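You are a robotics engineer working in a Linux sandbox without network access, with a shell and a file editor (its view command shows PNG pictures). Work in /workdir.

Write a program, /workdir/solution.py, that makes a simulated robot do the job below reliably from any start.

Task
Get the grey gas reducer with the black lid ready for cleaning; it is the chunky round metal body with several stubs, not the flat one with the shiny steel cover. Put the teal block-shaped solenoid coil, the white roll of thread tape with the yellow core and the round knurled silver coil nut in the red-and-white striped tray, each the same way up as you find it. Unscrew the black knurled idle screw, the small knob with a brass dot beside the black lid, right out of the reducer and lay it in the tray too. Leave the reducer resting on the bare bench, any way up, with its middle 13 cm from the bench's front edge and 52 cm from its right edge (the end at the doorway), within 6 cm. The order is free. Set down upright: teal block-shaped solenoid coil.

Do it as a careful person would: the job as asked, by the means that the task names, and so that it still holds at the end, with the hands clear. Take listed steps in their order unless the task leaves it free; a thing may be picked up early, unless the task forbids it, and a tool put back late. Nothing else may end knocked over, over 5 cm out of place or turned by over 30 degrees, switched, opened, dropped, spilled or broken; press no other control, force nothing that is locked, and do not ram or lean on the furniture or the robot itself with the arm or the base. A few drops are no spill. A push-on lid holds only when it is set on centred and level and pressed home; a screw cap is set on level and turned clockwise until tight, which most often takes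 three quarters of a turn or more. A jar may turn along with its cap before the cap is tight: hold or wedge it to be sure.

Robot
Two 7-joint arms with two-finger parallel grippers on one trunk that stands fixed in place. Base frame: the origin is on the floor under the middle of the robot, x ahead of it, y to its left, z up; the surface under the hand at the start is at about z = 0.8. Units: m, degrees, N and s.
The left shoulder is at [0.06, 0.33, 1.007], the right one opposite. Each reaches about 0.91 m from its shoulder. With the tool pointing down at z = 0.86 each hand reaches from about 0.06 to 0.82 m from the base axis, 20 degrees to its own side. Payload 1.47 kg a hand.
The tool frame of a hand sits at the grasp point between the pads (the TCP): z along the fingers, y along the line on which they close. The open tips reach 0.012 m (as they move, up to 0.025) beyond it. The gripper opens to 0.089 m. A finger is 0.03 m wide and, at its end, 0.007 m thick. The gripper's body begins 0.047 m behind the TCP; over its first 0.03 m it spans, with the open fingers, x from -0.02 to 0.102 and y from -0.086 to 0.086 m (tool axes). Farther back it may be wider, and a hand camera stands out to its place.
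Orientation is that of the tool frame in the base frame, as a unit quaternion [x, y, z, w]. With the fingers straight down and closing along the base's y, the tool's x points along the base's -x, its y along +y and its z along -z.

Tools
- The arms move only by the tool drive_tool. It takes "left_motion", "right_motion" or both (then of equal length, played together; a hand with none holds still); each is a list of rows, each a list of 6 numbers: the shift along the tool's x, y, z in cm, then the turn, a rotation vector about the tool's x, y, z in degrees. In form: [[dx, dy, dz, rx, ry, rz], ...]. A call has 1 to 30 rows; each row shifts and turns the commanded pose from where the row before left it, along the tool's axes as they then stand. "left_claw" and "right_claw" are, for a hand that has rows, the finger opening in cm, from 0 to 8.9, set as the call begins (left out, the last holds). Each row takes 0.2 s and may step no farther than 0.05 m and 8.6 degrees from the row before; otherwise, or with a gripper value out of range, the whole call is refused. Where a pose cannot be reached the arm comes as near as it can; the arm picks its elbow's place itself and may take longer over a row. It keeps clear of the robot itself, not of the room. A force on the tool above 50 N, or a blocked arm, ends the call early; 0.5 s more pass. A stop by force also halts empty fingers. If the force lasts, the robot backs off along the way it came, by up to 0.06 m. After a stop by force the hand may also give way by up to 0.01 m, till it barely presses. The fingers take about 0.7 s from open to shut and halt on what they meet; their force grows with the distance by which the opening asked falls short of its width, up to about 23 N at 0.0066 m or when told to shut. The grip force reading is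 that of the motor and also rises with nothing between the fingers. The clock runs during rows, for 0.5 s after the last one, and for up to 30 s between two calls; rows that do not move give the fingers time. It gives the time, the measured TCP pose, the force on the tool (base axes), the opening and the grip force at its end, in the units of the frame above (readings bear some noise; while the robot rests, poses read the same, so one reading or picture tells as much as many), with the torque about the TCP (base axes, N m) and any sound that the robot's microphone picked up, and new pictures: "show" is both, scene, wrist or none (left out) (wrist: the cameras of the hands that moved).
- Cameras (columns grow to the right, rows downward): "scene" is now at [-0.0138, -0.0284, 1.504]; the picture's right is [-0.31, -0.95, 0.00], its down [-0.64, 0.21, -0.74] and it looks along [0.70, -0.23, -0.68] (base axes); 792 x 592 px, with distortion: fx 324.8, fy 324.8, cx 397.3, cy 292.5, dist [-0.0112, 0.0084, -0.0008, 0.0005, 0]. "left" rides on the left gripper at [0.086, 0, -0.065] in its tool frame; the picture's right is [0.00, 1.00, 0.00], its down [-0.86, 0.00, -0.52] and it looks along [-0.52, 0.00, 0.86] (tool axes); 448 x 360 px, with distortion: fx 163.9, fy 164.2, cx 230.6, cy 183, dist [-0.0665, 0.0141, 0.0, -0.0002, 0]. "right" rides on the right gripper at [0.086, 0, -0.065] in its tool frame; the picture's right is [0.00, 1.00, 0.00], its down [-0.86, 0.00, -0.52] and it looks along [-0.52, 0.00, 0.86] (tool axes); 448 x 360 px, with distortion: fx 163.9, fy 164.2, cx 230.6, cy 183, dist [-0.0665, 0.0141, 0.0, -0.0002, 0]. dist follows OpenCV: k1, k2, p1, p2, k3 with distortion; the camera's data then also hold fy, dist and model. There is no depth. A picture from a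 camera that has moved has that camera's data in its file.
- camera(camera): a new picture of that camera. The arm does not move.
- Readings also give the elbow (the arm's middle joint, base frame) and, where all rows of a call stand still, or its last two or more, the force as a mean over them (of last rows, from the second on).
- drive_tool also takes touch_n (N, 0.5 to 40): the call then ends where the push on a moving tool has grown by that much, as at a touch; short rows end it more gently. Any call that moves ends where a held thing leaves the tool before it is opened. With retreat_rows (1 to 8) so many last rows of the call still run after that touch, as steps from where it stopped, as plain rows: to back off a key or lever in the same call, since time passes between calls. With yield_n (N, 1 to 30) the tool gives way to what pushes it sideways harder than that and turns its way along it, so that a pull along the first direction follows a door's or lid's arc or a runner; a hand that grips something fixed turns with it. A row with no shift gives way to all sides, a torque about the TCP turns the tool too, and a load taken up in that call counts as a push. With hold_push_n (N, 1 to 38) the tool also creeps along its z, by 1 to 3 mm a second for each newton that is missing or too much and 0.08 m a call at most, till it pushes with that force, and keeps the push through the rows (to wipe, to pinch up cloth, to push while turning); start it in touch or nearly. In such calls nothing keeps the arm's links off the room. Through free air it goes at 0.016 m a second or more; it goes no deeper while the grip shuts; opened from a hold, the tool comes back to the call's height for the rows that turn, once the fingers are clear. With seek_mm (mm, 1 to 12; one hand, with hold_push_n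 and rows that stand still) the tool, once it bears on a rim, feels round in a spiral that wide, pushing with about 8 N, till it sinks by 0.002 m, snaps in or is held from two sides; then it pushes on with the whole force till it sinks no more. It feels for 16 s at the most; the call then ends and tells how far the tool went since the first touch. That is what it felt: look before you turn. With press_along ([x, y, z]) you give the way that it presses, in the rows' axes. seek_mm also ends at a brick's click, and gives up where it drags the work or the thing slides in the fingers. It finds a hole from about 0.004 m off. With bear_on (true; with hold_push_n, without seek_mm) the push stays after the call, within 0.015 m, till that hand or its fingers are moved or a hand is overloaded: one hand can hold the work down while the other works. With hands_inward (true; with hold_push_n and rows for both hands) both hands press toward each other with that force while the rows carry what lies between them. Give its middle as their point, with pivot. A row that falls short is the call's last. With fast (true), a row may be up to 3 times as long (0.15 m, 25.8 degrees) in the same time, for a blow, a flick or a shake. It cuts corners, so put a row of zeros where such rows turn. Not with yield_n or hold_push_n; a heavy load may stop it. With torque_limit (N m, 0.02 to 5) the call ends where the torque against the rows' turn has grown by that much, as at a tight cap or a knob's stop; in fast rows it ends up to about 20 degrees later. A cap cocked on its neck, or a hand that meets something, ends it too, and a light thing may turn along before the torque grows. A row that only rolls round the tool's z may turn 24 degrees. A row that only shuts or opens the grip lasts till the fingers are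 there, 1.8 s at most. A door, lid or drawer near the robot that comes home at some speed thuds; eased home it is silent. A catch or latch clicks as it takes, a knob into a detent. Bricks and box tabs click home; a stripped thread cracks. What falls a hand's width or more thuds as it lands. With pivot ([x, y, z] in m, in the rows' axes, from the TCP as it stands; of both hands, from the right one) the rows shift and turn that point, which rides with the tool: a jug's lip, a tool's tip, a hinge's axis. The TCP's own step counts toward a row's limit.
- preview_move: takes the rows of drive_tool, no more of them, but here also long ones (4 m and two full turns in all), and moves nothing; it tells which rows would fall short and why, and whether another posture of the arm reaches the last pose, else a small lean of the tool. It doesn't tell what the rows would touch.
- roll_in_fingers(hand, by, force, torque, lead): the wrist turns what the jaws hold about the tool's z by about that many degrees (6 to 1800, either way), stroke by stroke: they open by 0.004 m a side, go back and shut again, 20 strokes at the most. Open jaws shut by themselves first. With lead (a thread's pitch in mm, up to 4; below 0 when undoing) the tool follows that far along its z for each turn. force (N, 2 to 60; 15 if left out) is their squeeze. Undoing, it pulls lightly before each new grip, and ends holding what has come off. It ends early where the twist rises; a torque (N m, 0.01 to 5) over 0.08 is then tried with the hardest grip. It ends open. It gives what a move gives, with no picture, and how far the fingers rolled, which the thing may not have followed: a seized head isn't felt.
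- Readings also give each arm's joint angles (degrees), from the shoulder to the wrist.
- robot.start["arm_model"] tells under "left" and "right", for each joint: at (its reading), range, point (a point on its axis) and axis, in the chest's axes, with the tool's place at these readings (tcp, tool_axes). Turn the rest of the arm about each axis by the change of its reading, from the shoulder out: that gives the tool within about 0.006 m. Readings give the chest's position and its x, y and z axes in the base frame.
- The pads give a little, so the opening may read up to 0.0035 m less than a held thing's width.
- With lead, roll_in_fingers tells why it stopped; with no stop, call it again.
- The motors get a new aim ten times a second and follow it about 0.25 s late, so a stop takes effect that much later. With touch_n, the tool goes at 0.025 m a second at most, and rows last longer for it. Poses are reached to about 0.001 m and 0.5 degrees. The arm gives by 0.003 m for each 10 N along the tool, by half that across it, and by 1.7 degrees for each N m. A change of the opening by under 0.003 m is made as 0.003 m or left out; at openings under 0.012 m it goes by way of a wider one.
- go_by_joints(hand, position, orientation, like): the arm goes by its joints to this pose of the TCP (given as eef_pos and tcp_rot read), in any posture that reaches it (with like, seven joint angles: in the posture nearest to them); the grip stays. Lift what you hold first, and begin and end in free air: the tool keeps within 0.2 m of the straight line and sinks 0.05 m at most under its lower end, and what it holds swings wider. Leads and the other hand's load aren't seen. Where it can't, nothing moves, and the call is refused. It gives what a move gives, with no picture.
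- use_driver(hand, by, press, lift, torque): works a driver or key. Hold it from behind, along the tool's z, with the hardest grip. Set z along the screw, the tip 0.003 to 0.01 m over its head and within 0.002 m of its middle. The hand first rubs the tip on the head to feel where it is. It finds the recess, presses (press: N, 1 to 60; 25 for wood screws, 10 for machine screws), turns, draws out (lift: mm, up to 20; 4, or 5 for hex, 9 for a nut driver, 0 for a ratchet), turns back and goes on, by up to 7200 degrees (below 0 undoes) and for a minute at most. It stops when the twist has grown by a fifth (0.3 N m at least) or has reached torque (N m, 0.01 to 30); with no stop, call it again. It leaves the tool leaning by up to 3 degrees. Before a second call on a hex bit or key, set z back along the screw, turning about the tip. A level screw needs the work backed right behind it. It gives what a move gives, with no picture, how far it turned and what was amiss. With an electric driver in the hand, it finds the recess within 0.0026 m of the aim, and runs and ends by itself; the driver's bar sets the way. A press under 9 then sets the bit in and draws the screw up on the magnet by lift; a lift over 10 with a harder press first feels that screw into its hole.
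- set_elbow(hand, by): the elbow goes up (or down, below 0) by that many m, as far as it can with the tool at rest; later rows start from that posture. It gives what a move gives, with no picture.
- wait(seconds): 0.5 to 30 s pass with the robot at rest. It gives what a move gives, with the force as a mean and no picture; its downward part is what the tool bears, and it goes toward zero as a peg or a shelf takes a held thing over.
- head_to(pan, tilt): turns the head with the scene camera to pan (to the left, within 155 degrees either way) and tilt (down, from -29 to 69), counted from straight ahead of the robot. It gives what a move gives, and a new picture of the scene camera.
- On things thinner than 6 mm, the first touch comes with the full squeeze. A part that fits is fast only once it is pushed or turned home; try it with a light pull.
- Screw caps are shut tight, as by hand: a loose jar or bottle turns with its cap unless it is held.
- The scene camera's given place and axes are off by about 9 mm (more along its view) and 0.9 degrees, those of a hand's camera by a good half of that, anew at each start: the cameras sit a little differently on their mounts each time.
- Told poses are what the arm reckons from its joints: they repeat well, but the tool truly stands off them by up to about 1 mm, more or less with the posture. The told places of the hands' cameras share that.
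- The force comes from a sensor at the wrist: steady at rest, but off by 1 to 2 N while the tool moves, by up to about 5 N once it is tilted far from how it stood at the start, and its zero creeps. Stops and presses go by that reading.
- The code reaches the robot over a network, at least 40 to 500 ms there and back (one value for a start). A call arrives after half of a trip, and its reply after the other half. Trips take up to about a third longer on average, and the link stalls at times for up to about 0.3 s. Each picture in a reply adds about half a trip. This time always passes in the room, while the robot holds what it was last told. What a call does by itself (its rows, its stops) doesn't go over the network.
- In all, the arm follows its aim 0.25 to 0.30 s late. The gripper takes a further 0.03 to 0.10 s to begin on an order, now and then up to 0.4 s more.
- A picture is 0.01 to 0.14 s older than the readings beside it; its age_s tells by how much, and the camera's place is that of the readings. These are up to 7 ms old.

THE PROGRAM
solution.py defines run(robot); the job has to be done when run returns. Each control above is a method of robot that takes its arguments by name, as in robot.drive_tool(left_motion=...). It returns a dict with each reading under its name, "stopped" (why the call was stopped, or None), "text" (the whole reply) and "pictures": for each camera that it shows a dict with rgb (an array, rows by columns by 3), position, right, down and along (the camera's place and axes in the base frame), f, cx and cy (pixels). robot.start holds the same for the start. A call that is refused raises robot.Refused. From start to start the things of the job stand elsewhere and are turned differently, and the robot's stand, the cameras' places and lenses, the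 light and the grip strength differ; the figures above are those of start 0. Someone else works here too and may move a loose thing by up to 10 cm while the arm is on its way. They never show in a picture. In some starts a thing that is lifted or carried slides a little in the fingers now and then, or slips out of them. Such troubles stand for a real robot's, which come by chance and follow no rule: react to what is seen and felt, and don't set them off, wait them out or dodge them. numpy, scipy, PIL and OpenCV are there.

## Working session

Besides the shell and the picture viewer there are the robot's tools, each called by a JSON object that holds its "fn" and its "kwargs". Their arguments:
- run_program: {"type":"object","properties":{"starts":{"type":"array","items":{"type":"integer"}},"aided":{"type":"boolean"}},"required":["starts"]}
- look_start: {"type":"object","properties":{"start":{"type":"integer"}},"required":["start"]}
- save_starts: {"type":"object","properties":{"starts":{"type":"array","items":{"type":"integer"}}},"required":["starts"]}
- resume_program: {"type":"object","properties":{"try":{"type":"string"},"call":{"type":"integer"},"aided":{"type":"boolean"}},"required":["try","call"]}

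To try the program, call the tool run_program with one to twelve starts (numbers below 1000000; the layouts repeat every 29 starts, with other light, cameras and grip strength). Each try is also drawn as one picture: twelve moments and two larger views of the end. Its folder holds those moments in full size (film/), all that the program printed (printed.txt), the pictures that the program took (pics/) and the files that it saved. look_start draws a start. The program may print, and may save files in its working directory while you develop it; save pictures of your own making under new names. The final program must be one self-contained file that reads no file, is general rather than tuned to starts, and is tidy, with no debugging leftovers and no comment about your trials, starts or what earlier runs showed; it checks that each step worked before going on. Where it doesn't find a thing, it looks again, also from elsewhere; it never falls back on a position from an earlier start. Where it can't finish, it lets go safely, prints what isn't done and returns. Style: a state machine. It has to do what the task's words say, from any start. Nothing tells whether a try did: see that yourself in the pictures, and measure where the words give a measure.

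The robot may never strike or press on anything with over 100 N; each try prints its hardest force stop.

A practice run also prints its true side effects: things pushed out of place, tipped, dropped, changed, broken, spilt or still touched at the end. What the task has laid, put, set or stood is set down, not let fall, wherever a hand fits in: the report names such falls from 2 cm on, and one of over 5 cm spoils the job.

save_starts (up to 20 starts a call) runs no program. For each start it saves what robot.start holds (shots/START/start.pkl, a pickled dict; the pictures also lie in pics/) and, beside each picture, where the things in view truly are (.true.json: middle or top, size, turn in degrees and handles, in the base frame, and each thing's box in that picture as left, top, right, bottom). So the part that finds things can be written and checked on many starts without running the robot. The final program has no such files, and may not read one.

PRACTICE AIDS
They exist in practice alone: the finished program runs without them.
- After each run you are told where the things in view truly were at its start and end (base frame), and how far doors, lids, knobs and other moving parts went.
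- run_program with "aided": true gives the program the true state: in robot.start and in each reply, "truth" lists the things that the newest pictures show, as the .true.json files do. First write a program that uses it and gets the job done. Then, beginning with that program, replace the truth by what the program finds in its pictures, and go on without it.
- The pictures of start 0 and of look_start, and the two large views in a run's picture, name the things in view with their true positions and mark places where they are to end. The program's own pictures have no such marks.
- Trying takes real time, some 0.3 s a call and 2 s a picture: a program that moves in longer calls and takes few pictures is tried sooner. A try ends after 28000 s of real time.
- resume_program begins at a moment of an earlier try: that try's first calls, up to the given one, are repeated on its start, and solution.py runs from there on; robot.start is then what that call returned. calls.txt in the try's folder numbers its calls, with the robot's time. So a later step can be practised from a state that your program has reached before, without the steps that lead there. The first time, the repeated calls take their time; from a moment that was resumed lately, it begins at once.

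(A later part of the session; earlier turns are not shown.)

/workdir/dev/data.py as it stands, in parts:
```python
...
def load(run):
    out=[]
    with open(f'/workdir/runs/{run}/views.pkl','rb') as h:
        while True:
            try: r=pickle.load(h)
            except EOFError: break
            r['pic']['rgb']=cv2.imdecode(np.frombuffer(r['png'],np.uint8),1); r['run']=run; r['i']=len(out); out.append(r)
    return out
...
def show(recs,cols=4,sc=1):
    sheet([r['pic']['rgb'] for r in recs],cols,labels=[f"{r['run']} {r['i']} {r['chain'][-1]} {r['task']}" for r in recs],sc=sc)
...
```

```bash
cd /workdir && cat src/40_plan.py src/50_job.py
```

```text
# ---------------------------------------------------------------- planning

Plan = namedtuple("Plan", "arm grasp target")  # the arm, its pose at the grasp, the Spot that the thing goes to
GRASP_PLAY, RELEASE_PLAY = 0.020, 0.007  # by how much the fingers stand wider than the thing
HOVER = 0.075


def part_grasp(name, spot, heading, tilt):
    """The pose that holds a small part low down, the fingertips just clear of what it stands on."""
    part, t = PARTS[name], np.radians(tilt)
    tip = fingertip(part.width)
    lowest = 0.002 + 0.2 * max(part.height - 0.016, 0.0)
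    p = np.append(spot.xy, spot.z + lowest + tip * np.cos(t) + 0.015 * np.sin(t))
    return Pose(p - (tip - 0.008) * np.sin(t) * level(heading), downward(heading, tilt))


def carried(grasp, source, target):
    """Where the tool is once the thing that it grasped at source stands at target."""
    return compose(spot_frame(target), relative(grasp, spot_frame(source)))


def free_places(name, tray, obstacles):
    """Spots in the tray with room for the part, those near its slot first, each with its room."""
    slot = np.array(PARTS[name].slot)
    grid = slot + 0.004 * np.stack(np.meshgrid(np.arange(-35, 36), np.arange(-16, 17)), -1).reshape(-1, 2)
    grid = grid[(abs(grid) < TRAY_INSIDE - PARTS[name].width / 2).all(1)]
    body, places = as_spheres(SHAPES[name]), []
    for offset in grid[np.argsort(np.linalg.norm(grid - slot, axis=1))]:
        for turn in (180, 0, 90, -90) if name == "coil" else (0,):
            spot = Spot(placed(np.append(offset, 0), spot_frame(tray))[:2], tray.z + TRAY_FLOOR, tray.yaw + turn)
            room = obstacles.clearance(body, [spot_frame(spot)])
            if room > 0.003:
                places.append((spot, 0.15 * np.linalg.norm(offset - slot) - min(room, 0.005) + 1e-5 * abs(turn - 180)))
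        if len(places) >= 24:
            break
    return places


def plan_part(name, known, arms):
    """Chooses arm, grasp and place in the tray for a small part."""
    spot, part = known[name], PARTS[name]
    obstacles = Obstacles({other: s for other, s in known.items() if other != name})
    hand, releasing = hand_shape(part.width + GRASP_PLAY), hand_shape(part.width + RELEASE_PLAY)
    headings = spot.yaw + np.array([0, 180]) if name == "coil" else np.arange(-180, 180, 15)
    grasps = []
    for arm, heading, tilt in itertools.product(arms, headings, (0, 15, 30, 45)):
        grasp = part_grasp(name, spot, heading, tilt)
        room = obstacles.clearance(hand, [backed(grasp, back) for back in (0.0, 0.025, 0.05, HOVER)]
                                   + [shifted(grasp, 0.03 * UP)])
        twist = abs(wrap(heading - arm.bearing(grasp)))
        if room > 0.001 and twist < 160:
            grasps.append((-min(room, 0.025) + 0.0004 * tilt + 0.00005 * twist + 0.008 * (arm.side > 0), arm, grasp))
    places = free_places(name, known["tray"], obstacles)
    for _, arm, grasp in sorted(grasps, key=lambda option: option[0]):
        joints = arm.posture(backed(grasp, HOVER))
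        joints = arm.follows([grasp], joints)
        if joints is None:
            continue
        options = []
        for place, cost in places:
            turns = (wrap(place.yaw - spot.yaw),) if name == "coil" else np.arange(-165, 180, 15)
            for turn in turns:
                target = place._replace(yaw=spot.yaw + turn)
                release = carried(grasp, spot, target)
                room = obstacles.clearance(releasing, [release, shifted(release, 0.02 * UP)])
                if room > 0.0 and abs(wrap(heading_of(release.R) - arm.bearing(release))) < 150:
                    options.append((cost - min(room, 0.008) + 0.00001 * abs(turn), target, release))
        for _, target, release in sorted(options, key=lambda option: option[0])[:6]:
            end = arm.posture(release)
            if end is not None:
                yaw = arm.winding(release, end) - arm.winding(grasp, joints)
                if arm.follows(between(grasp, release, 0.06, 20.0, yaw), joints) is not None:
                    return Plan(arm, grasp, target._replace(yaw=spot.yaw + yaw))
    raise Setback(f"no way was found to take the {name} to the tray")


def screw_grip(reducer, out, roll=0.0):
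    """The pose that holds the knob at the fingertips when it is screwed out that far."""
    body = reducer_frame(reducer)
    return Pose(placed(KNOB_TOP + (0.0155 + out) * UP, body), frame(-body.R[:, 2], body.R[:, 0]) @ rz(20 + roll))


def drum_grip(reducer):
    body = reducer_frame(reducer)
    return Pose(placed(DRUM_GRIP, body), frame(-body.R[:, 2], body.R[:, 0]))


def screw_release(tray, arm):
    """The pose at which the held screw, leaning, just meets the floor of the tray."""
    for tilt in (40, 25, 10):
        R = downward(tray.yaw, tilt)
        tip = placed(np.array([SCREW_SLOT[0] + 0.008, SCREW_SLOT[1], TRAY_FLOOR + 0.002]), spot_frame(tray))
        pose = backed(Pose(tip, R), 0.0155 + SCREW_LENGTH)
        if arm.posture(pose) is not None:
            return pose
    raise Setback("the tray is out of reach")


# ---------------------------------------------------------------- the job

class State(Enum):
    SURVEY = auto()
    CHOOSE = auto()
    APPROACH_PART = auto()
    PICK_PART = auto()
    CARRY_PART = auto()
    SET_PART_DOWN = auto()
    APPROACH_SCREW = auto()
    UNSCREW = auto()
    LAY_SCREW = auto()
    GRIP_REDUCER = auto()
    CARRY_REDUCER = auto()
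    RECOVER = auto()
    INSPECT = auto()
    FINISH = auto()
    DONE = auto()


TASKS = ("tape", "coil", "nut", "screw", "reducer")
MOST_TRIES = 6
# Where the right camera goes for the survey: what it looks at (x, y), from where (x, y, z), the hand's heading.
SURVEY = [((0.42, -0.15), (0.34, -0.16, 1.20), 170), ((0.58, -0.02), (0.42, -0.08, 1.12), 150),
          ((0.60, 0.00), (0.50, 0.08, 1.12), 100), ((0.55, -0.02), (0.58, 0.06, 1.13), 50),
          ((0.52, -0.05), (0.66, -0.04, 1.14), 0), ((0.56, -0.02), (0.62, -0.17, 1.12), -45),
          ((0.58, -0.02), (0.52, -0.21, 1.10), -85), ((0.62, 0.0), (0.60, -0.08, 1.15), 10)]


class Job:
    def __init__(self, robot):
        self.link = Link(robot)
        self.right, self.left = Arm(self.link, "right"), Arm(self.link, "left")
        self.arm = self.right
        self.known = {}
        self.goal = None
        self.done = set()
        self.tries = Counter()
        self.task = None
        self.plan = None
        self.holding = False
        self.screw_out = 0.0

    def run(self):
        state = State.SURVEY
        while state is not State.DONE:
            log(state.name, self.task or '')  #DEV
            try:
                state = getattr(self, state.name.lower())()
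            except Setback as setback:
                log('SETBACK', setback)  #DEV
                self.tries["setbacks"] += 1
                state = State.RECOVER if self.tries["setbacks"] < 12 else State.DONE

    def use(self, arm):
        if arm is not self.arm:
            self.arm.park(self.obstacles())
            self.arm = arm

    def obstacles(self, *without):
        return Obstacles({name: spot for name, spot in self.known.items() if name not in without})

    def see(self, name, views):
        """Updates what is known of a thing; returns how far it lies from where it was thought to be."""
        before, spot = self.known.pop(name, None), find(name, views, self.known)
        if spot is None:
            raise Setback(f"the {name} was not seen")
        self.known[name] = spot
        return np.inf if before is None else np.linalg.norm(spot.xy - before.xy) + 0.0005 * abs(wrap(spot.yaw - before.yaw)) * (name in ("coil", "reducer", "tray"))

    def survey(self):
        self.left.jump(self.left.rest)
        views = []
        for target, eye, heading in SURVEY:
            self.right.jump(looking_at((*target, MAT_Z), np.array(eye), heading))
            views.append(self.right.look())
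        for name in ("tray", "reducer", *PARTS):
            self.see(name, views)
        self.goal = self.known["tray"].xy + [0, 0.24]
        return State.CHOOSE

    def choose(self):
        self.task = min((task for task in TASKS if task not in self.done and self.tries[task] < MOST_TRIES), key=lambda t: self.tries[t] // 3, default=None)
        if self.task is None:
            return State.INSPECT
        self.tries[self.task] += 1
        return {"screw": State.APPROACH_SCREW, "reducer": State.GRIP_REDUCER}.get(self.task, State.APPROACH_PART)

    def approach_part(self):
        name = self.task
        self.plan = plan_part(name, self.known, (self.right, self.left))
        arm, grasp, target = self.plan
        log('   plan', arm.name, grasp.p.round(3), round(heading_of(grasp.R)), round(np.degrees(np.arccos(-grasp.R[2, 2]))), 'turn', round(target.yaw - self.known[name].yaw), 'slot', (relative(spot_frame(target), spot_frame(self.known['tray'])).p * 1000).round())  #DEV
        self.use(arm)
        arm.unwind(self.obstacles())
        arm.travel(backed(grasp, HOVER), self.obstacles(), opening=PARTS[name].width + GRASP_PLAY)
        before = self.known[name]
        if self.see(name, [arm.look()]) > 0.012:
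            return State.CHOOSE
        self.plan = self.plan._replace(grasp=carried(grasp, before, self.known[name] if name == "coil" else self.known[name]._replace(yaw=before.yaw)))
        return State.PICK_PART

    def pick_part(self):
        arm, grasp, _ = self.plan
        name, part = self.task, PARTS[self.task]
        arm.go(backed(grasp, part.height + 0.010), step=0.02)
        if self.see(name, [arm.look()]) > 0.004:
            return State.CHOOSE
        if arm.feel(grasp):
            raise Setback(f"the fingers met something on their way down to the {name}")
        width = arm.grip(part.width - 0.010)
        log('   width', width, arm.read('grip_force'), arm.force)  #DEV
        if abs(width - part.width) > 0.005:
            raise Setback(f"the fingers did not close on the {name}")
        self.holding = True
        return State.CARRY_PART

    def carry_part(self):
        arm, grasp, target = self.plan
        name, source = self.task, self.known[self.task]
        release = carried(grasp, source, target)
        yaw = target.yaw - source.yaw
        load = np.vstack([hand_shape(PARTS[name].width), as_spheres(placed(SHAPES[name], relative(spot_frame(source), grasp)))])
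        obstacles = self.obstacles(name)
        for lift in np.arange(0.028, 0.2, 0.008):
            start, end = shifted(grasp, lift * UP), at_height(release, grasp.p[2] + lift)
            way = between(start, end, 0.02, 5.0, yaw)
            if obstacles.clearance(load, way) > 0.008:
                break
        log('   lift', round(lift, 3))  #DEV
        arm.arrive(between(arm.pose, start, 0.01, 5.0) + [start] + way)
        before = self.known["tray"]
        self.see("tray", [arm.look()])
        self.plan = self.plan._replace(grasp=carried(release, before, self.known["tray"]))
        return State.SET_PART_DOWN

    def set_part_down(self):
        arm, release, _ = self.plan
        name = self.task
        arm.go(at_height(release, arm.pose.p[2]), step=0.02, turn=5.0)
        touched = arm.feel(shifted(release, -0.004 * UP))
        log('   down', touched, ((arm.pose.p - release.p) * 1000).round(1), arm.force, arm.opening)  #DEV
        arm.grip(PARTS[name].width + RELEASE_PLAY)
        log('   open', arm.force)  #DEV
        self.holding = False
        arm.go(shifted(release, HOVER * UP), step=0.015)
        self.see(name, [arm.look()])
        if in_tray(self.known[name], self.known["tray"]):
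            self.done.add(name)
        return State.CHOOSE

    def approach_screw(self):
        self.use(self.right)
        arm = self.arm
        self.look_at_reducer()
        grip = screw_grip(self.known["reducer"], self.screw_out, 30)
        arm.travel(backed(grip, 0.06), self.obstacles(), opening=0.027)
        views = [arm.look()]
        arm.go(backed(screw_grip(self.known["reducer"], self.screw_out, -30), 0.04))
        views.append(arm.look())
        arm.go(backed(grip, 0.025))
        views.append(arm.look())
        if self.see("reducer", views) > 0.005:
            arm.go(backed(grip, 0.08))
            return State.CHOOSE
        if arm.feel(screw_grip(self.known["reducer"], self.screw_out, 30)):
            raise Setback("the fingers met something on their way to the screw")
        return State.UNSCREW

    def look_at_reducer(self):
        arm, spot = self.arm, self.known["reducer"]
        middle, views = reducer_frame(spot).p, []
        arm.unwind(self.obstacles())
        for turn, reach, height, heading in ((0, 0.17, 0.20, -20), (55, 0.17, 0.17, 0), (80, 0.10, 0.24, 20)):
            pose = looking_at(middle, middle + reach * level(spot.yaw + turn) + height * UP, spot.yaw + heading)
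            if arm.posture(pose) is not None:
                arm.travel(pose, self.obstacles(), opening=WIDE_OPEN)
                views.append(arm.look())
        self.see("reducer", views)

    def unscrew(self):
        arm = self.arm
        grip = screw_grip(self.known["reducer"], self.screw_out, 30)
        for stroke in range(STROKES):
            arm.play([grip] + [grip] * 0, opening=0.027) if stroke == 0 else None
            rest = arm.force
            arm.rows([STILL] * 3 + [[0, 0, 0, 0, 0, -20]] * 3 + [[0, 0, -0.12, 0, 0, 0]] + [STILL] * 3, 0.010)
            pull = (arm.force - rest) @ arm.pose.R
            if stroke % 8 == 0 or stroke > 62: log('   stroke', stroke, pull.round(1), arm.opening, ((arm.pose.p - grip.p) @ grip.R * 1000).round(1))  #DEV
            self.screw_out += SCREW_PITCH / 6
            if pull[2] < 0.8:
                arm.rows([[0, 0, -0.15, 0, 0, 0]] + [STILL] * 3)
                log('   more', ((arm.force - rest) @ arm.pose.R).round(1))  #DEV
                if ((arm.force - rest) @ arm.pose.R)[2] < 0.8:
                    self.holding = True
                    arm.go(backed(arm.pose, 0.035), step=0.005)
                    return State.LAY_SCREW
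            grip = backed(grip, SCREW_PITCH / 6)
            turned = Pose(grip.p, arm.pose.R)
            arm.play([turned] * 2 + [Pose(grip.p, grip.R @ rz(a)) for a in (-40, -20, 0)] + [grip] * 0, opening=0.027)
        arm.go(backed(grip, 0.06))
        self.done.add("screw")
        return State.CHOOSE

    def lay_screw(self):
        arm = self.arm
        release = screw_release(self.known["tray"], arm)
        arm.travel(shifted(release, 0.05 * UP), self.obstacles(), load=np.array([[0, 0, 0.035, 0.013]]))
        self.see("tray", [arm.look()])
        release = screw_release(self.known["tray"], arm)
        arm.go(shifted(release, 0.025 * UP), step=0.015)
        touched = arm.feel(shifted(release, -0.006 * UP), 1.5)
        log('   down', touched, ((arm.pose.p - release.p) * 1000).round(1), arm.force, arm.opening)  #DEV
        arm.grip(KNOB_WIDTH + RELEASE_PLAY)
        self.holding = False
        arm.go(shifted(release, HOVER * UP), step=0.015)
        self.see("screw", [arm.look()])
        self.done.add("screw")
        return State.CHOOSE

    def grip_reducer(self):
        self.use(self.right)
        arm = self.arm
        self.look_at_reducer()
        arm.travel(backed(drum_grip(self.known["reducer"]), 0.10), self.obstacles(), opening=WIDE_OPEN)
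        if self.see("reducer", [arm.look()]) > 0.005:
            return State.CHOOSE
        grip = drum_grip(self.known["reducer"])
        arm.go(backed(grip, 0.085), step=0.02)
        if arm.feel(grip, 4.0):
            raise Setback("the fingers met something on their way round the reducer")
        width = arm.grip(0.05)
        log('   width', width, arm.force)  #DEV
        if abs(width - DRUM_WIDTH) > 0.006:
            raise Setback("the fingers did not close on the reducer")
        self.holding = True
        return State.CARRY_REDUCER

    def carry_reducer(self):
        arm, source = self.arm, self.known["reducer"]
        grip = arm.pose
        target = Spot(self.goal, BENCH_Z, source.yaw + 30)
        release = carried(grip, source, target)
        start = shifted(grip, 0.015 * UP)
        end = at_height(release, start.p[2])
        via = at_height(carried(grip, source, Spot(np.array([self.goal[0] + 0.07, (source.xy[1] + self.goal[1]) / 2]), BENCH_Z, source.yaw + 20)), start.p[2])
        stopped = arm.play(between(grip, start, 0.004, 3.0) + [start] * 3)
        log('   lifted', stopped, arm.force, arm.opening, ((arm.pose.p - start.p) * 1000).round(1))  #DEV
        arm.arrive(between(arm.pose, via, 0.012, 3.0) + between(via, end, 0.012, 3.0))
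        log('   carried', arm.force, arm.opening, arm.joints)  #DEV
        touched = arm.feel(shifted(release, -0.008 * UP), 9.0)
        log('   down', touched, ((arm.pose.p - release.p) * 1000).round(1), arm.force, arm.opening)  #DEV
        arm.grip(WIDE_OPEN)
        self.holding = False
        arm.go(backed(arm.pose, 0.10), step=0.015)
        self.see("reducer", [arm.look()])
        self.done.add("reducer")
        return State.CHOOSE

    def recover(self):
        arm = self.arm
        log('   recover', arm.pose.p, arm.opening, arm.force)  #DEV
        arm.look()
        self.holding = False
        arm.grip(min(arm.opening + 0.015, WIDE_OPEN))
        arm.play(between(arm.pose, backed(arm.pose, 0.08), 0.02, 7.0))
        views = [arm.look()]
        for name in ("tray", "reducer", *PARTS):
            self.see(name, views)
        return State.CHOOSE

    def inspect(self):
        self.use(self.right)
        self.arm.travel(looking_at((*(self.goal + self.known["tray"].xy) / 2, BENCH_Z), np.array([0.45, -0.05, 1.15]), 90), self.obstacles(), opening=WIDE_OPEN)
        self.arm.look()
        return State.FINISH

    def finish(self):
        self.arm.park(self.obstacles())
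        return State.DONE


def run(robot):
    robot = Spy(robot)  #DEV
    Job(robot).run()
```

```bash
cd /workdir && cat dev/build.py dev/devhead.py dev/aid.py dev/data.py dev/logs.py; ls runs
```

```text
import sys,glob,re
final='final' in sys.argv
extra=[a for a in sys.argv[1:] if a.endswith('.py')]
parts=sorted(glob.glob('/workdir/src/*.py'))
txt=''
for i,f in enumerate(parts):
    txt+=open(f).read()
    if i==0 and not final: txt+=open('/workdir/dev/devhead.py').read()
for f in extra: txt+='\n\n'+open(f).read()
if final:
    txt='\n'.join(l for l in txt.split('\n') if not l.rstrip().endswith('#DEV'))
    txt=txt.rstrip()+'\n'
out='/workdir/dev/lib.py' if 'lib' in sys.argv else '/workdir/solution.py'
open(out,'w').write(txt); compile(txt,out,'exec'); print(out,txt.count('\n'),'lines')

import pickle as _pickle
import sys as _sys
TRUTH = {}
NOW = [0.0]
LAST = [None]
LOGFILE = [None]
NAMES = {'teal solenoid coil': 'coil', 'thread tape spool': 'tape', 'knurled coil nut': 'nut', 'striped card tray': 'tray',
         'black-lidded gas reducer': 'reducer', 'black knurled idle screw': 'screw'}
np.set_printoptions(suppress=True, linewidth=200)


def log(*a):
    if LOGFILE[0]:
        with open(LOGFILE[0], 'a') as f:
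            print('%6.1f' % NOW[0], *a, file=f)
    else:
        print(*a)


def dev_reply(r):
    NOW[0] = r.get('time_s', NOW[0])
    if 'time_s' in r:
        LAST[0] = r
    if r.get('sound'):
        log('SOUND', r['sound'])
    for t in r.get('truth', []) or []:
        if 'centre' in t and 'yaw' in t and 'bolt' not in t['name']:
            n = NAMES.get(t['name'], t['name'])
            old = TRUTH.get(n)
            if old is not None and (np.linalg.norm(np.subtract(old['centre'], t['centre'])) > 0.004 or abs(wrap(old['yaw'] - t['yaw'])) > 5 or abs(old['tilt'] - t['tilt']) > 4):
                log('   ~', n, old['centre'], old['yaw'], old['tilt'], '->', t['centre'], t['yaw'], t['tilt'])
            TRUTH[n] = t


class Spy:
    def __init__(self, robot, quiet=False):
        self._r = robot
        self.n = 0
        LOGFILE[0] = None if quiet else 'log.txt'
        dev_reply(robot.start)

    def __getattr__(self, k):
        return getattr(self._r, k)

    def camera(self, **k):
        r = self._r.camera(**k)
        self.n += 1
        dev_reply(r)
        f, chain, job = _sys._getframe(1), [], None
        while f is not None and f.f_code.co_name != 'run':
            chain.append(f.f_code.co_name)
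            f = f.f_back
        job = f.f_locals.get('self') if f is not None else None
        h = k['camera']
        rec = dict(cam=h, chain=chain, task=getattr(job, 'task', None), time=NOW[0], truth=dict(TRUTH),
                   seen=[NAMES.get(t['name'], t['name']) for t in r.get('truth', []) or []],
                   pic={a: b for a, b in r['pictures'][h].items()}, reading={a: b for a, b in LAST[0].items() if a.startswith(h)})
        rec['pic']['rgb'] = None
        rec['png'] = cv2.imencode('.png', np.ascontiguousarray(r['pictures'][h]['rgb']))[1].tobytes()
        with open('views.pkl', 'ab') as out:
            _pickle.dump(rec, out)
        return r

STROKES = 90


def find(name, views, known):
    t = TRUTH.get(name)
    if t is None:
        return None
    c = np.array(t['centre'])
    if name == 'tray':
        return Spot(c[:2], BENCH_Z, wrap(t['yaw'] - 90, 180) + 90)
    if name == 'reducer':
        return Spot(c[:2], c[2] - REDUCER_RISE, t['yaw'])
    if name == 'coil':
        yaw = t['yaw'] - 90
        return Spot(c[:2] - 0.0075 * level(yaw)[:2], t['foot_top_z'][0], yaw)
    return Spot(c[:2], t['foot_top_z'][0], 0.0)
import pickle,cv2,numpy as np,glob,re
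def load(run):
    out=[]
    with open(f'/workdir/runs/{run}/views.pkl','rb') as h:
        while True:
            try: r=pickle.load(h)
            except EOFError: break
            r['pic']['rgb']=cv2.imdecode(np.frombuffer(r['png'],np.uint8),1); r['run']=run; r['i']=len(out); out.append(r)
    return out
def runs(pat=''):
    return sorted(f.split('/')[-2] for f in glob.glob(f'/workdir/runs/{pat}*/views.pkl'))
def sheet(ims,cols=4,out='/workdir/dev/m.png',labels=None,sc=1):
    ims=[cv2.resize(np.ascontiguousarray(i[...,::-1]) if i.ndim==3 else cv2.cvtColor(i,cv2.COLOR_GRAY2BGR),None,fx=sc,fy=sc,interpolation=cv2.INTER_CUBIC) for i in ims]
    h=max(i.shape[0] for i in ims); w=max(i.shape[1] for i in ims)
    ims=[cv2.copyMakeBorder(i,0,h-i.shape[0],0,w-i.shape[1],0) for i in ims]
    if labels:
        for i,l in zip(ims,labels): cv2.putText(i,l,(3,12),0,0.42,(0,255,0),1)
    while len(ims)%cols: ims.append(np.zeros_like(ims[0]))
    cv2.imwrite(out,np.vstack([np.hstack(ims[i:i+cols]) for i in range(0,len(ims),cols)]))
def show(recs,cols=4,sc=1):
    sheet([r['pic']['rgb'] for r in recs],cols,labels=[f"{r['run']} {r['i']} {r['chain'][-1]} {r['task']}" for r in recs],sc=sc)
import os
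def views(run,recalib=False):
    import lib
    recs=load(run); f=f'/workdir/runs/{run}/calib.pkl'
    for r in recs:
        h=r['cam']; rd=r['reading']
        r['pose']=lib.Pose(np.array(rd[h+'_eef_pos']),lib.Rotation.from_quat(rd[h+'_tcp_rot']).as_matrix())
        r['v']=lib.View(r['pic'],[lib.placed(p,r['pose']) for p in lib.hand_outline(rd[h+'_opening'])])
    if os.path.exists(f) and not recalib: err=pickle.load(open(f,'rb'))
    else:
        err={}
        for h in ('right','left'):
            vs=[r['v'] for r in recs if r['cam']==h][:8]
            if len(vs)>=6: err[h]=lib.mounting_error(vs)
        pickle.dump(err,open(f,'wb'))
    for r in recs: r['v'].correct(err.get(r['cam'],np.zeros(6)))
    return recs
import sys,glob,re
run=sys.argv[1]; pat=re.compile(sys.argv[2] if len(sys.argv)>2 else 'SETBACK|SOUND')
for f in sorted(glob.glob(f'runs/{run}*/log.txt'),key=lambda f:(f.split('_')[0],int(re.search(r'start(\d+)',f)[1]))):
    print('==',f.split('/')[1])
    for l in open(f):
        if pat.search(l): print(l.rstrip()[:int(sys.argv[3]) if len(sys.argv)>3 else 150])
003_start9
004_start9
005_start9
006_start9
007_start9
008_start9
009_start9
010_start9
011_start9
012_start0
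012_start1
012_start6
013_start0
013_start1
013_start6
014_start0
014_start1
014_start2
014_start3
014_start4
014_start5
014_start6
014_start7
```

```bash
cd /workdir && python3 dev/build.py lib && cd dev && cat t8.py && python3 -c "
import data
recs=data.load('014_start2')
for r in recs: print(r['i'],r['chain'][-2:],r['task'],round(r['time']))
data.show(recs[:20],cols=4)
"
```

```text
/workdir/dev/lib.py 1138 lines
import sys; sys.path.insert(0,'/workdir/dev')
from data import *; import lib; from lib import *
R=[views(r) for r in runs('014')]
sets=[]
for recs in R:
    t=recs[3]['truth']['reducer']; c=np.array(t['centre'][:2]); c=np.array([0.733,0.0825])+np.round((c-[0.733,0.0825])/0.05)*0.05
    F=reducer_frame(Spot(c,MAT_Z,168))
    a=[r for r in recs if r['chain'][-1]=='approach_screw']; t0=a[0]['time']
    before=[r['v'] for r in recs if r['time']<t0+25 and np.linalg.norm(r['v'].p-F.p)<0.30]
    after=[r['v'] for r in recs if r['chain'][-1]=='grip_reducer'][:3]
    sets.append((F,before,after))
print([len(s[1]) for s in sets])
def fit(name,make,x0,which=1):
    f=lambda x:-np.mean([agreement(make(x),[s[0]],s[which])[0] for s in sets])
    x0=np.array(x0,float); r=minimize(f,x0,method='Nelder-Mead',options=dict(initial_simplex=np.vstack([x0,x0+1.5*np.eye(len(x0))]),xatol=0.05,fatol=1e-4))
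    print(name,r.x.round(1),'%.2f -> %.2f'%(-f(x0),-r.fun),[round(agreement(make(r.x),[s[0]],s[which])[0],2) for s in sets])
ann=lambda x:joined(circle(x[:3],Z,x[3],-2*LIGHT),circle(x[:3],Z,x[4],2*LIGHT,outline=True))
fit('stub1',ann,[40.5,-23,93,4.5,7.8]); fit('stub2',ann,[-33.5,-23,93,4.5,7.8]); fit('port',ann,[3.5,-23,66,6,12.5])
fit('plug',lambda x:circle(x[:3],-Y,x[3],3*YELLOW),[71.8,-63.5,18.5,7])
fit('bosstop',lambda x:circle(x[:3],-Y,x[3],2*LIGHT,outline=True),[71.8,-59,18.5,13.7])
fit('knob',lambda x:circle(x[:3],Z,x[3],-2*LIGHT,outline=True),[71.8,-34.2,64.5,9.3])
fit('knobfoot',lambda x:circle(x[:3],Z,x[3],-2*LIGHT),[71.8,-34.2,51,9.3])
fit('flange',lambda x:circle(x[:3],Z,x[3],3*YELLOW),[-72,-26,50,12])
fit('neck',lambda x:circle(x[:3],Z,x[3],-2*LIGHT),[71.8,-34.2,46,3.5],2)
for a in (0,60,120): fit('bolt',lambda x:circle(x[:3],-Y,x[3],2*LIGHT,count=8),[3.5+73.3*np.cos(np.radians(a)),-55,-20.5+73.3*np.sin(np.radians(a)),3])
fit('lid',lambda x:circle(x[:3],-Y,x[3],-2*LIGHT,count=60),[3.5,-48,-20.5,69])
0 ['look', 'survey'] None 6
1 ['look', 'survey'] None 8
2 ['look', 'survey'] None 11
3 ['look', 'survey'] None 14
4 ['look', 'survey'] None 16
5 ['look', 'survey'] None 18
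6 ['look', 'survey'] None 20
7 ['look', 'survey'] None 24
8 ['look', 'approach_part'] tape 33
9 ['look', 'pick_part'] tape 35
10 ['look', 'carry_part'] tape 44
11 ['look', 'set_part_down'] tape 53
12 ['look', 'approach_part'] coil 62
13 ['look', 'pick_part'] coil 64
14 ['look', 'recover'] coil 76
15 ['look', 'recover'] coil 81
16 ['look', 'approach_part'] coil 83
17 ['look', 'pick_part'] coil 84
18 ['look', 'carry_part'] coil 96
19 ['look', 'set_part_down'] coil 104
20 ['look', 'approach_part'] nut 109
21 ['look', 'pick_part'] nut 110
22 ['look', 'carry_part'] nut 121
23 ['look', 'set_part_down'] nut 129
24 ['look_at_reducer', 'approach_screw'] screw 139
25 ['look_at_reducer', 'approach_screw'] screw 142
26 ['look', 'approach_screw'] screw 146
27 ['look', 'approach_screw'] screw 149
28 ['look', 'approach_screw'] screw 152
29 ['look', 'recover'] screw 516
30 ['look', 'recover'] screw 520
31 ['look_at_reducer', 'approach_screw'] screw 524
32 ['look_at_reducer', 'approach_screw'] screw 528
33 ['look', 'approach_screw'] screw 532
34 ['look', 'approach_screw'] screw 536
35 ['look', 'approach_screw'] screw 539
36 ['look', 'lay_screw'] screw 554
37 ['look', 'lay_screw'] screw 563
38 ['look_at_reducer', 'grip_reducer'] reducer 576
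39 ['look_at_reducer', 'grip_reducer'] reducer 580
40 ['look', 'grip_reducer'] reducer 582
41 ['look', 'recover'] reducer 600
42 ['look', 'recover'] reducer 605
43 ['look_at_reducer', 'grip_reducer'] reducer 610
44 ['look_at_reducer', 'grip_reducer'] reducer 614
45 ['look_at_reducer', 'grip_reducer'] reducer 617
46 ['look', 'grip_reducer'] reducer 621
47 ['look', 'carry_reducer'] reducer 646
48 ['look', 'inspect'] None 652
```

View /workdir/start0/pics/000_scene.png

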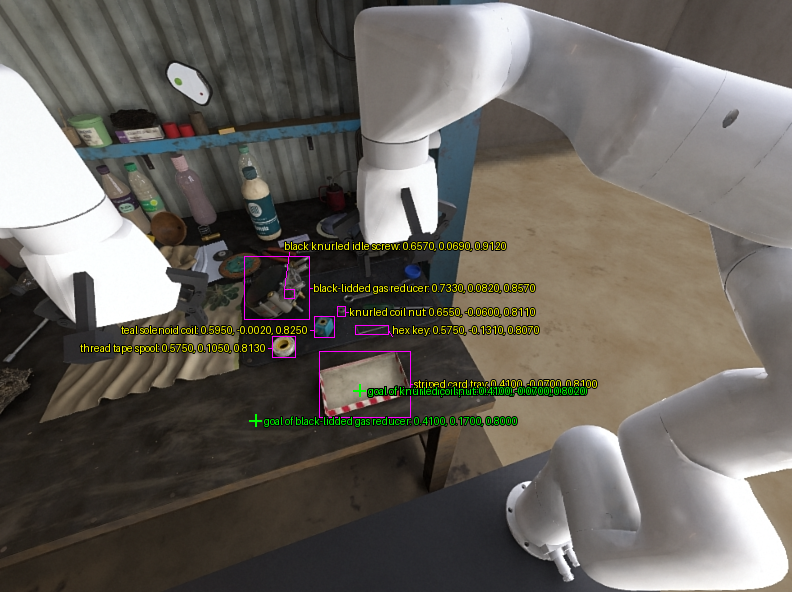

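View /workdir/dev/m.png

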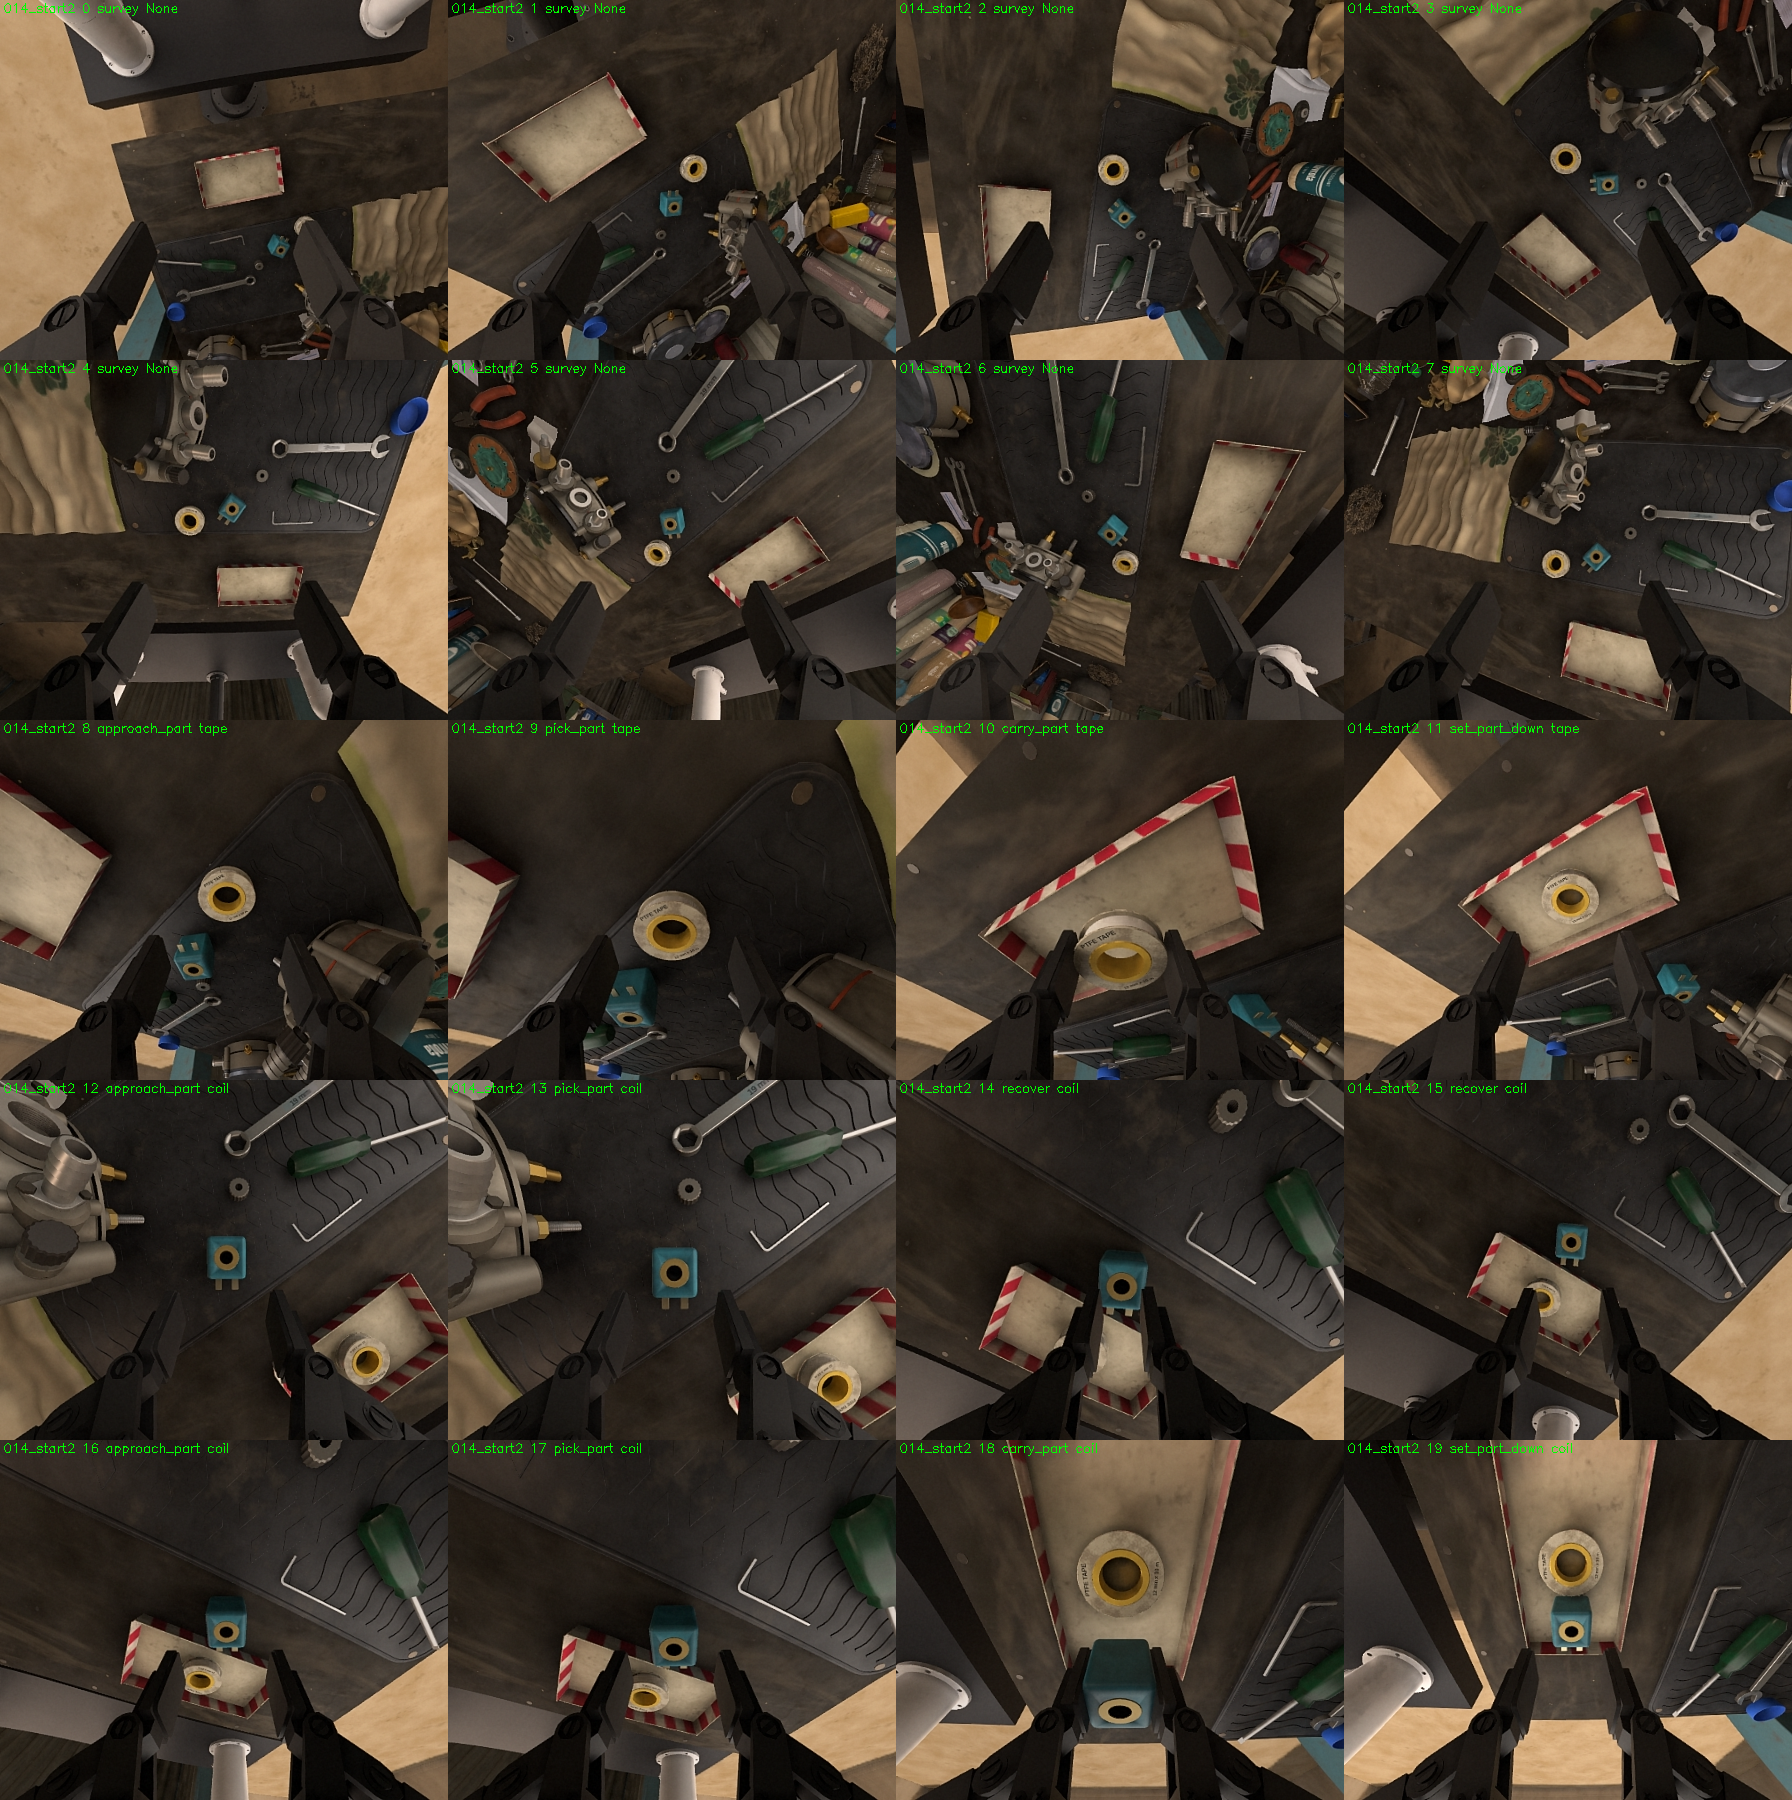

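```bash
cd /workdir/dev && cat t6.py && python3 -c "
import data
recs=data.load('014_start2')
data.show([recs[i] for i in (20,21,22,23,24,25,26,28,29,30,31,35)],cols=4)
print(recs[30]['truth']['screw'], recs[3]['truth']['screw'], recs[3]['truth']['coil'], recs[3]['truth']['nut'], recs[3]['truth']['tape'],sep='\n')
"
```

```text
import sys; sys.path.insert(0,'/workdir/dev')
from data import *; import lib; from lib import *
R=[views(r) for r in runs('014')]
def rect(v,c,yaw,half,px,plane='xy'):
    g=np.arange(-half,half+1e-9,px); X,Y=np.meshgrid(g,g[::-1])
    P=np.stack([X,Y,0*X],-1)@rz(yaw).T+c
    uv=v.project(P).astype(np.float32)
    return cv2.remap(v.rgb,uv[...,0],uv[...,1],cv2.INTER_CUBIC).astype(float),cv2.remap(v.free,uv[...,0],uv[...,1],cv2.INTER_LINEAR)
ims=[]
for name,half,px,dz,chain in (('tape',.04,.0002,.008,('pick_part',)),('coil',.04,.0002,.0195,('pick_part',)),('nut',.04,.0002,.0065,('pick_part',)),('tray',.11,.00055,.011,('survey',))):
    A=0;W=0
    for recs in R:
        for r in recs:
            if r['chain'][-1] in chain and (r['task']==name or name=='tray'):
                t=r['truth'][name]; im,w=rect(r['v'],np.array(t['centre'])+dz*UP,t['yaw'] if name!='tray' else 90,half,px)
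                A=A+im*w[...,None];W=W+w
    im=(255*(A/np.maximum(W,1e-6)[...,None]/255)**0.7).astype(np.uint8)
    for k in range(-4,5):
        u=int(200+k*(0.01 if name!='tray' else 0.025)/px); im[u,:8]=im[:8,u]=(255,0,255); im[u,196:204:2]=(255,0,255); im[196:204:2,u]=(255,0,255)
    ims.append(im)
    if name in('tape','nut'):
        yy,xx=np.indices(W.shape); rr=np.hypot(yy-200,xx-200)*px*1000; M=A/np.maximum(W,1e-6)[...,None]
        print(name,[(k,M[abs(rr-k)<.3].mean(0).round().astype(int).tolist()) for k in (range(9,31) if name=='tape' else range(0,14))])
# side views: crops
for name,sel in (('coil',(1,2,4,6)),('nut',(1,2,4,6))):
    for k in sel:
        best=max((r for r in R[3] if np.linalg.norm(r['v'].p-r['truth'][name]['centre'])<0.3 and r['v'].free[tuple(np.clip(r['v'].project(np.array(r['truth'][name]['centre']))[::-1].astype(int),0,[359,447]))]>0),key=lambda r:unit(r['v'].p-r['truth'][name]['centre'])@level(k*60+r['truth'][name]['yaw'])-2*np.linalg.norm(r['v'].p-r['truth'][name]['centre']))
        u=best['v'].project(np.array(best['truth'][name]['centre']))
        ims.append(cv2.resize(cv2.getRectSubPix(best['v'].rgb,(67,67),tuple(u)),(401,401),interpolation=cv2.INTER_CUBIC))
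sheet(ims,4)
{'name': 'black knurled idle screw', 'centre': [0.573, -0.098, 0.814], 'size': [0.019, 0.018, 0.032], 'yaw': 168.0, 'tilt': 90, 'foot_top_z': [0.801, 0.827]}
{'name': 'black knurled idle screw', 'centre': [0.657, 0.019, 0.912], 'size': [0.019, 0.018, 0.032], 'yaw': 168.0, 'tilt': 61, 'foot_top_z': [0.896, 0.928]}
{'name': 'teal solenoid coil', 'centre': [0.595, -0.052, 0.825], 'size': [0.036, 0.051, 0.04], 'yaw': -125.0, 'tilt': 0, 'foot_top_z': [0.805, 0.844]}
{'name': 'knurled coil nut', 'centre': [0.655, -0.11, 0.811], 'size': [0.022, 0.019, 0.013], 'yaw': -90.0, 'tilt': 0, 'foot_top_z': [0.805, 0.818]}
{'name': 'thread tape spool', 'centre': [0.572, 0.027, 0.813], 'size': [0.056, 0.053, 0.016], 'yaw': 75.0, 'tilt': 0, 'foot_top_z': [0.805, 0.821]}
```

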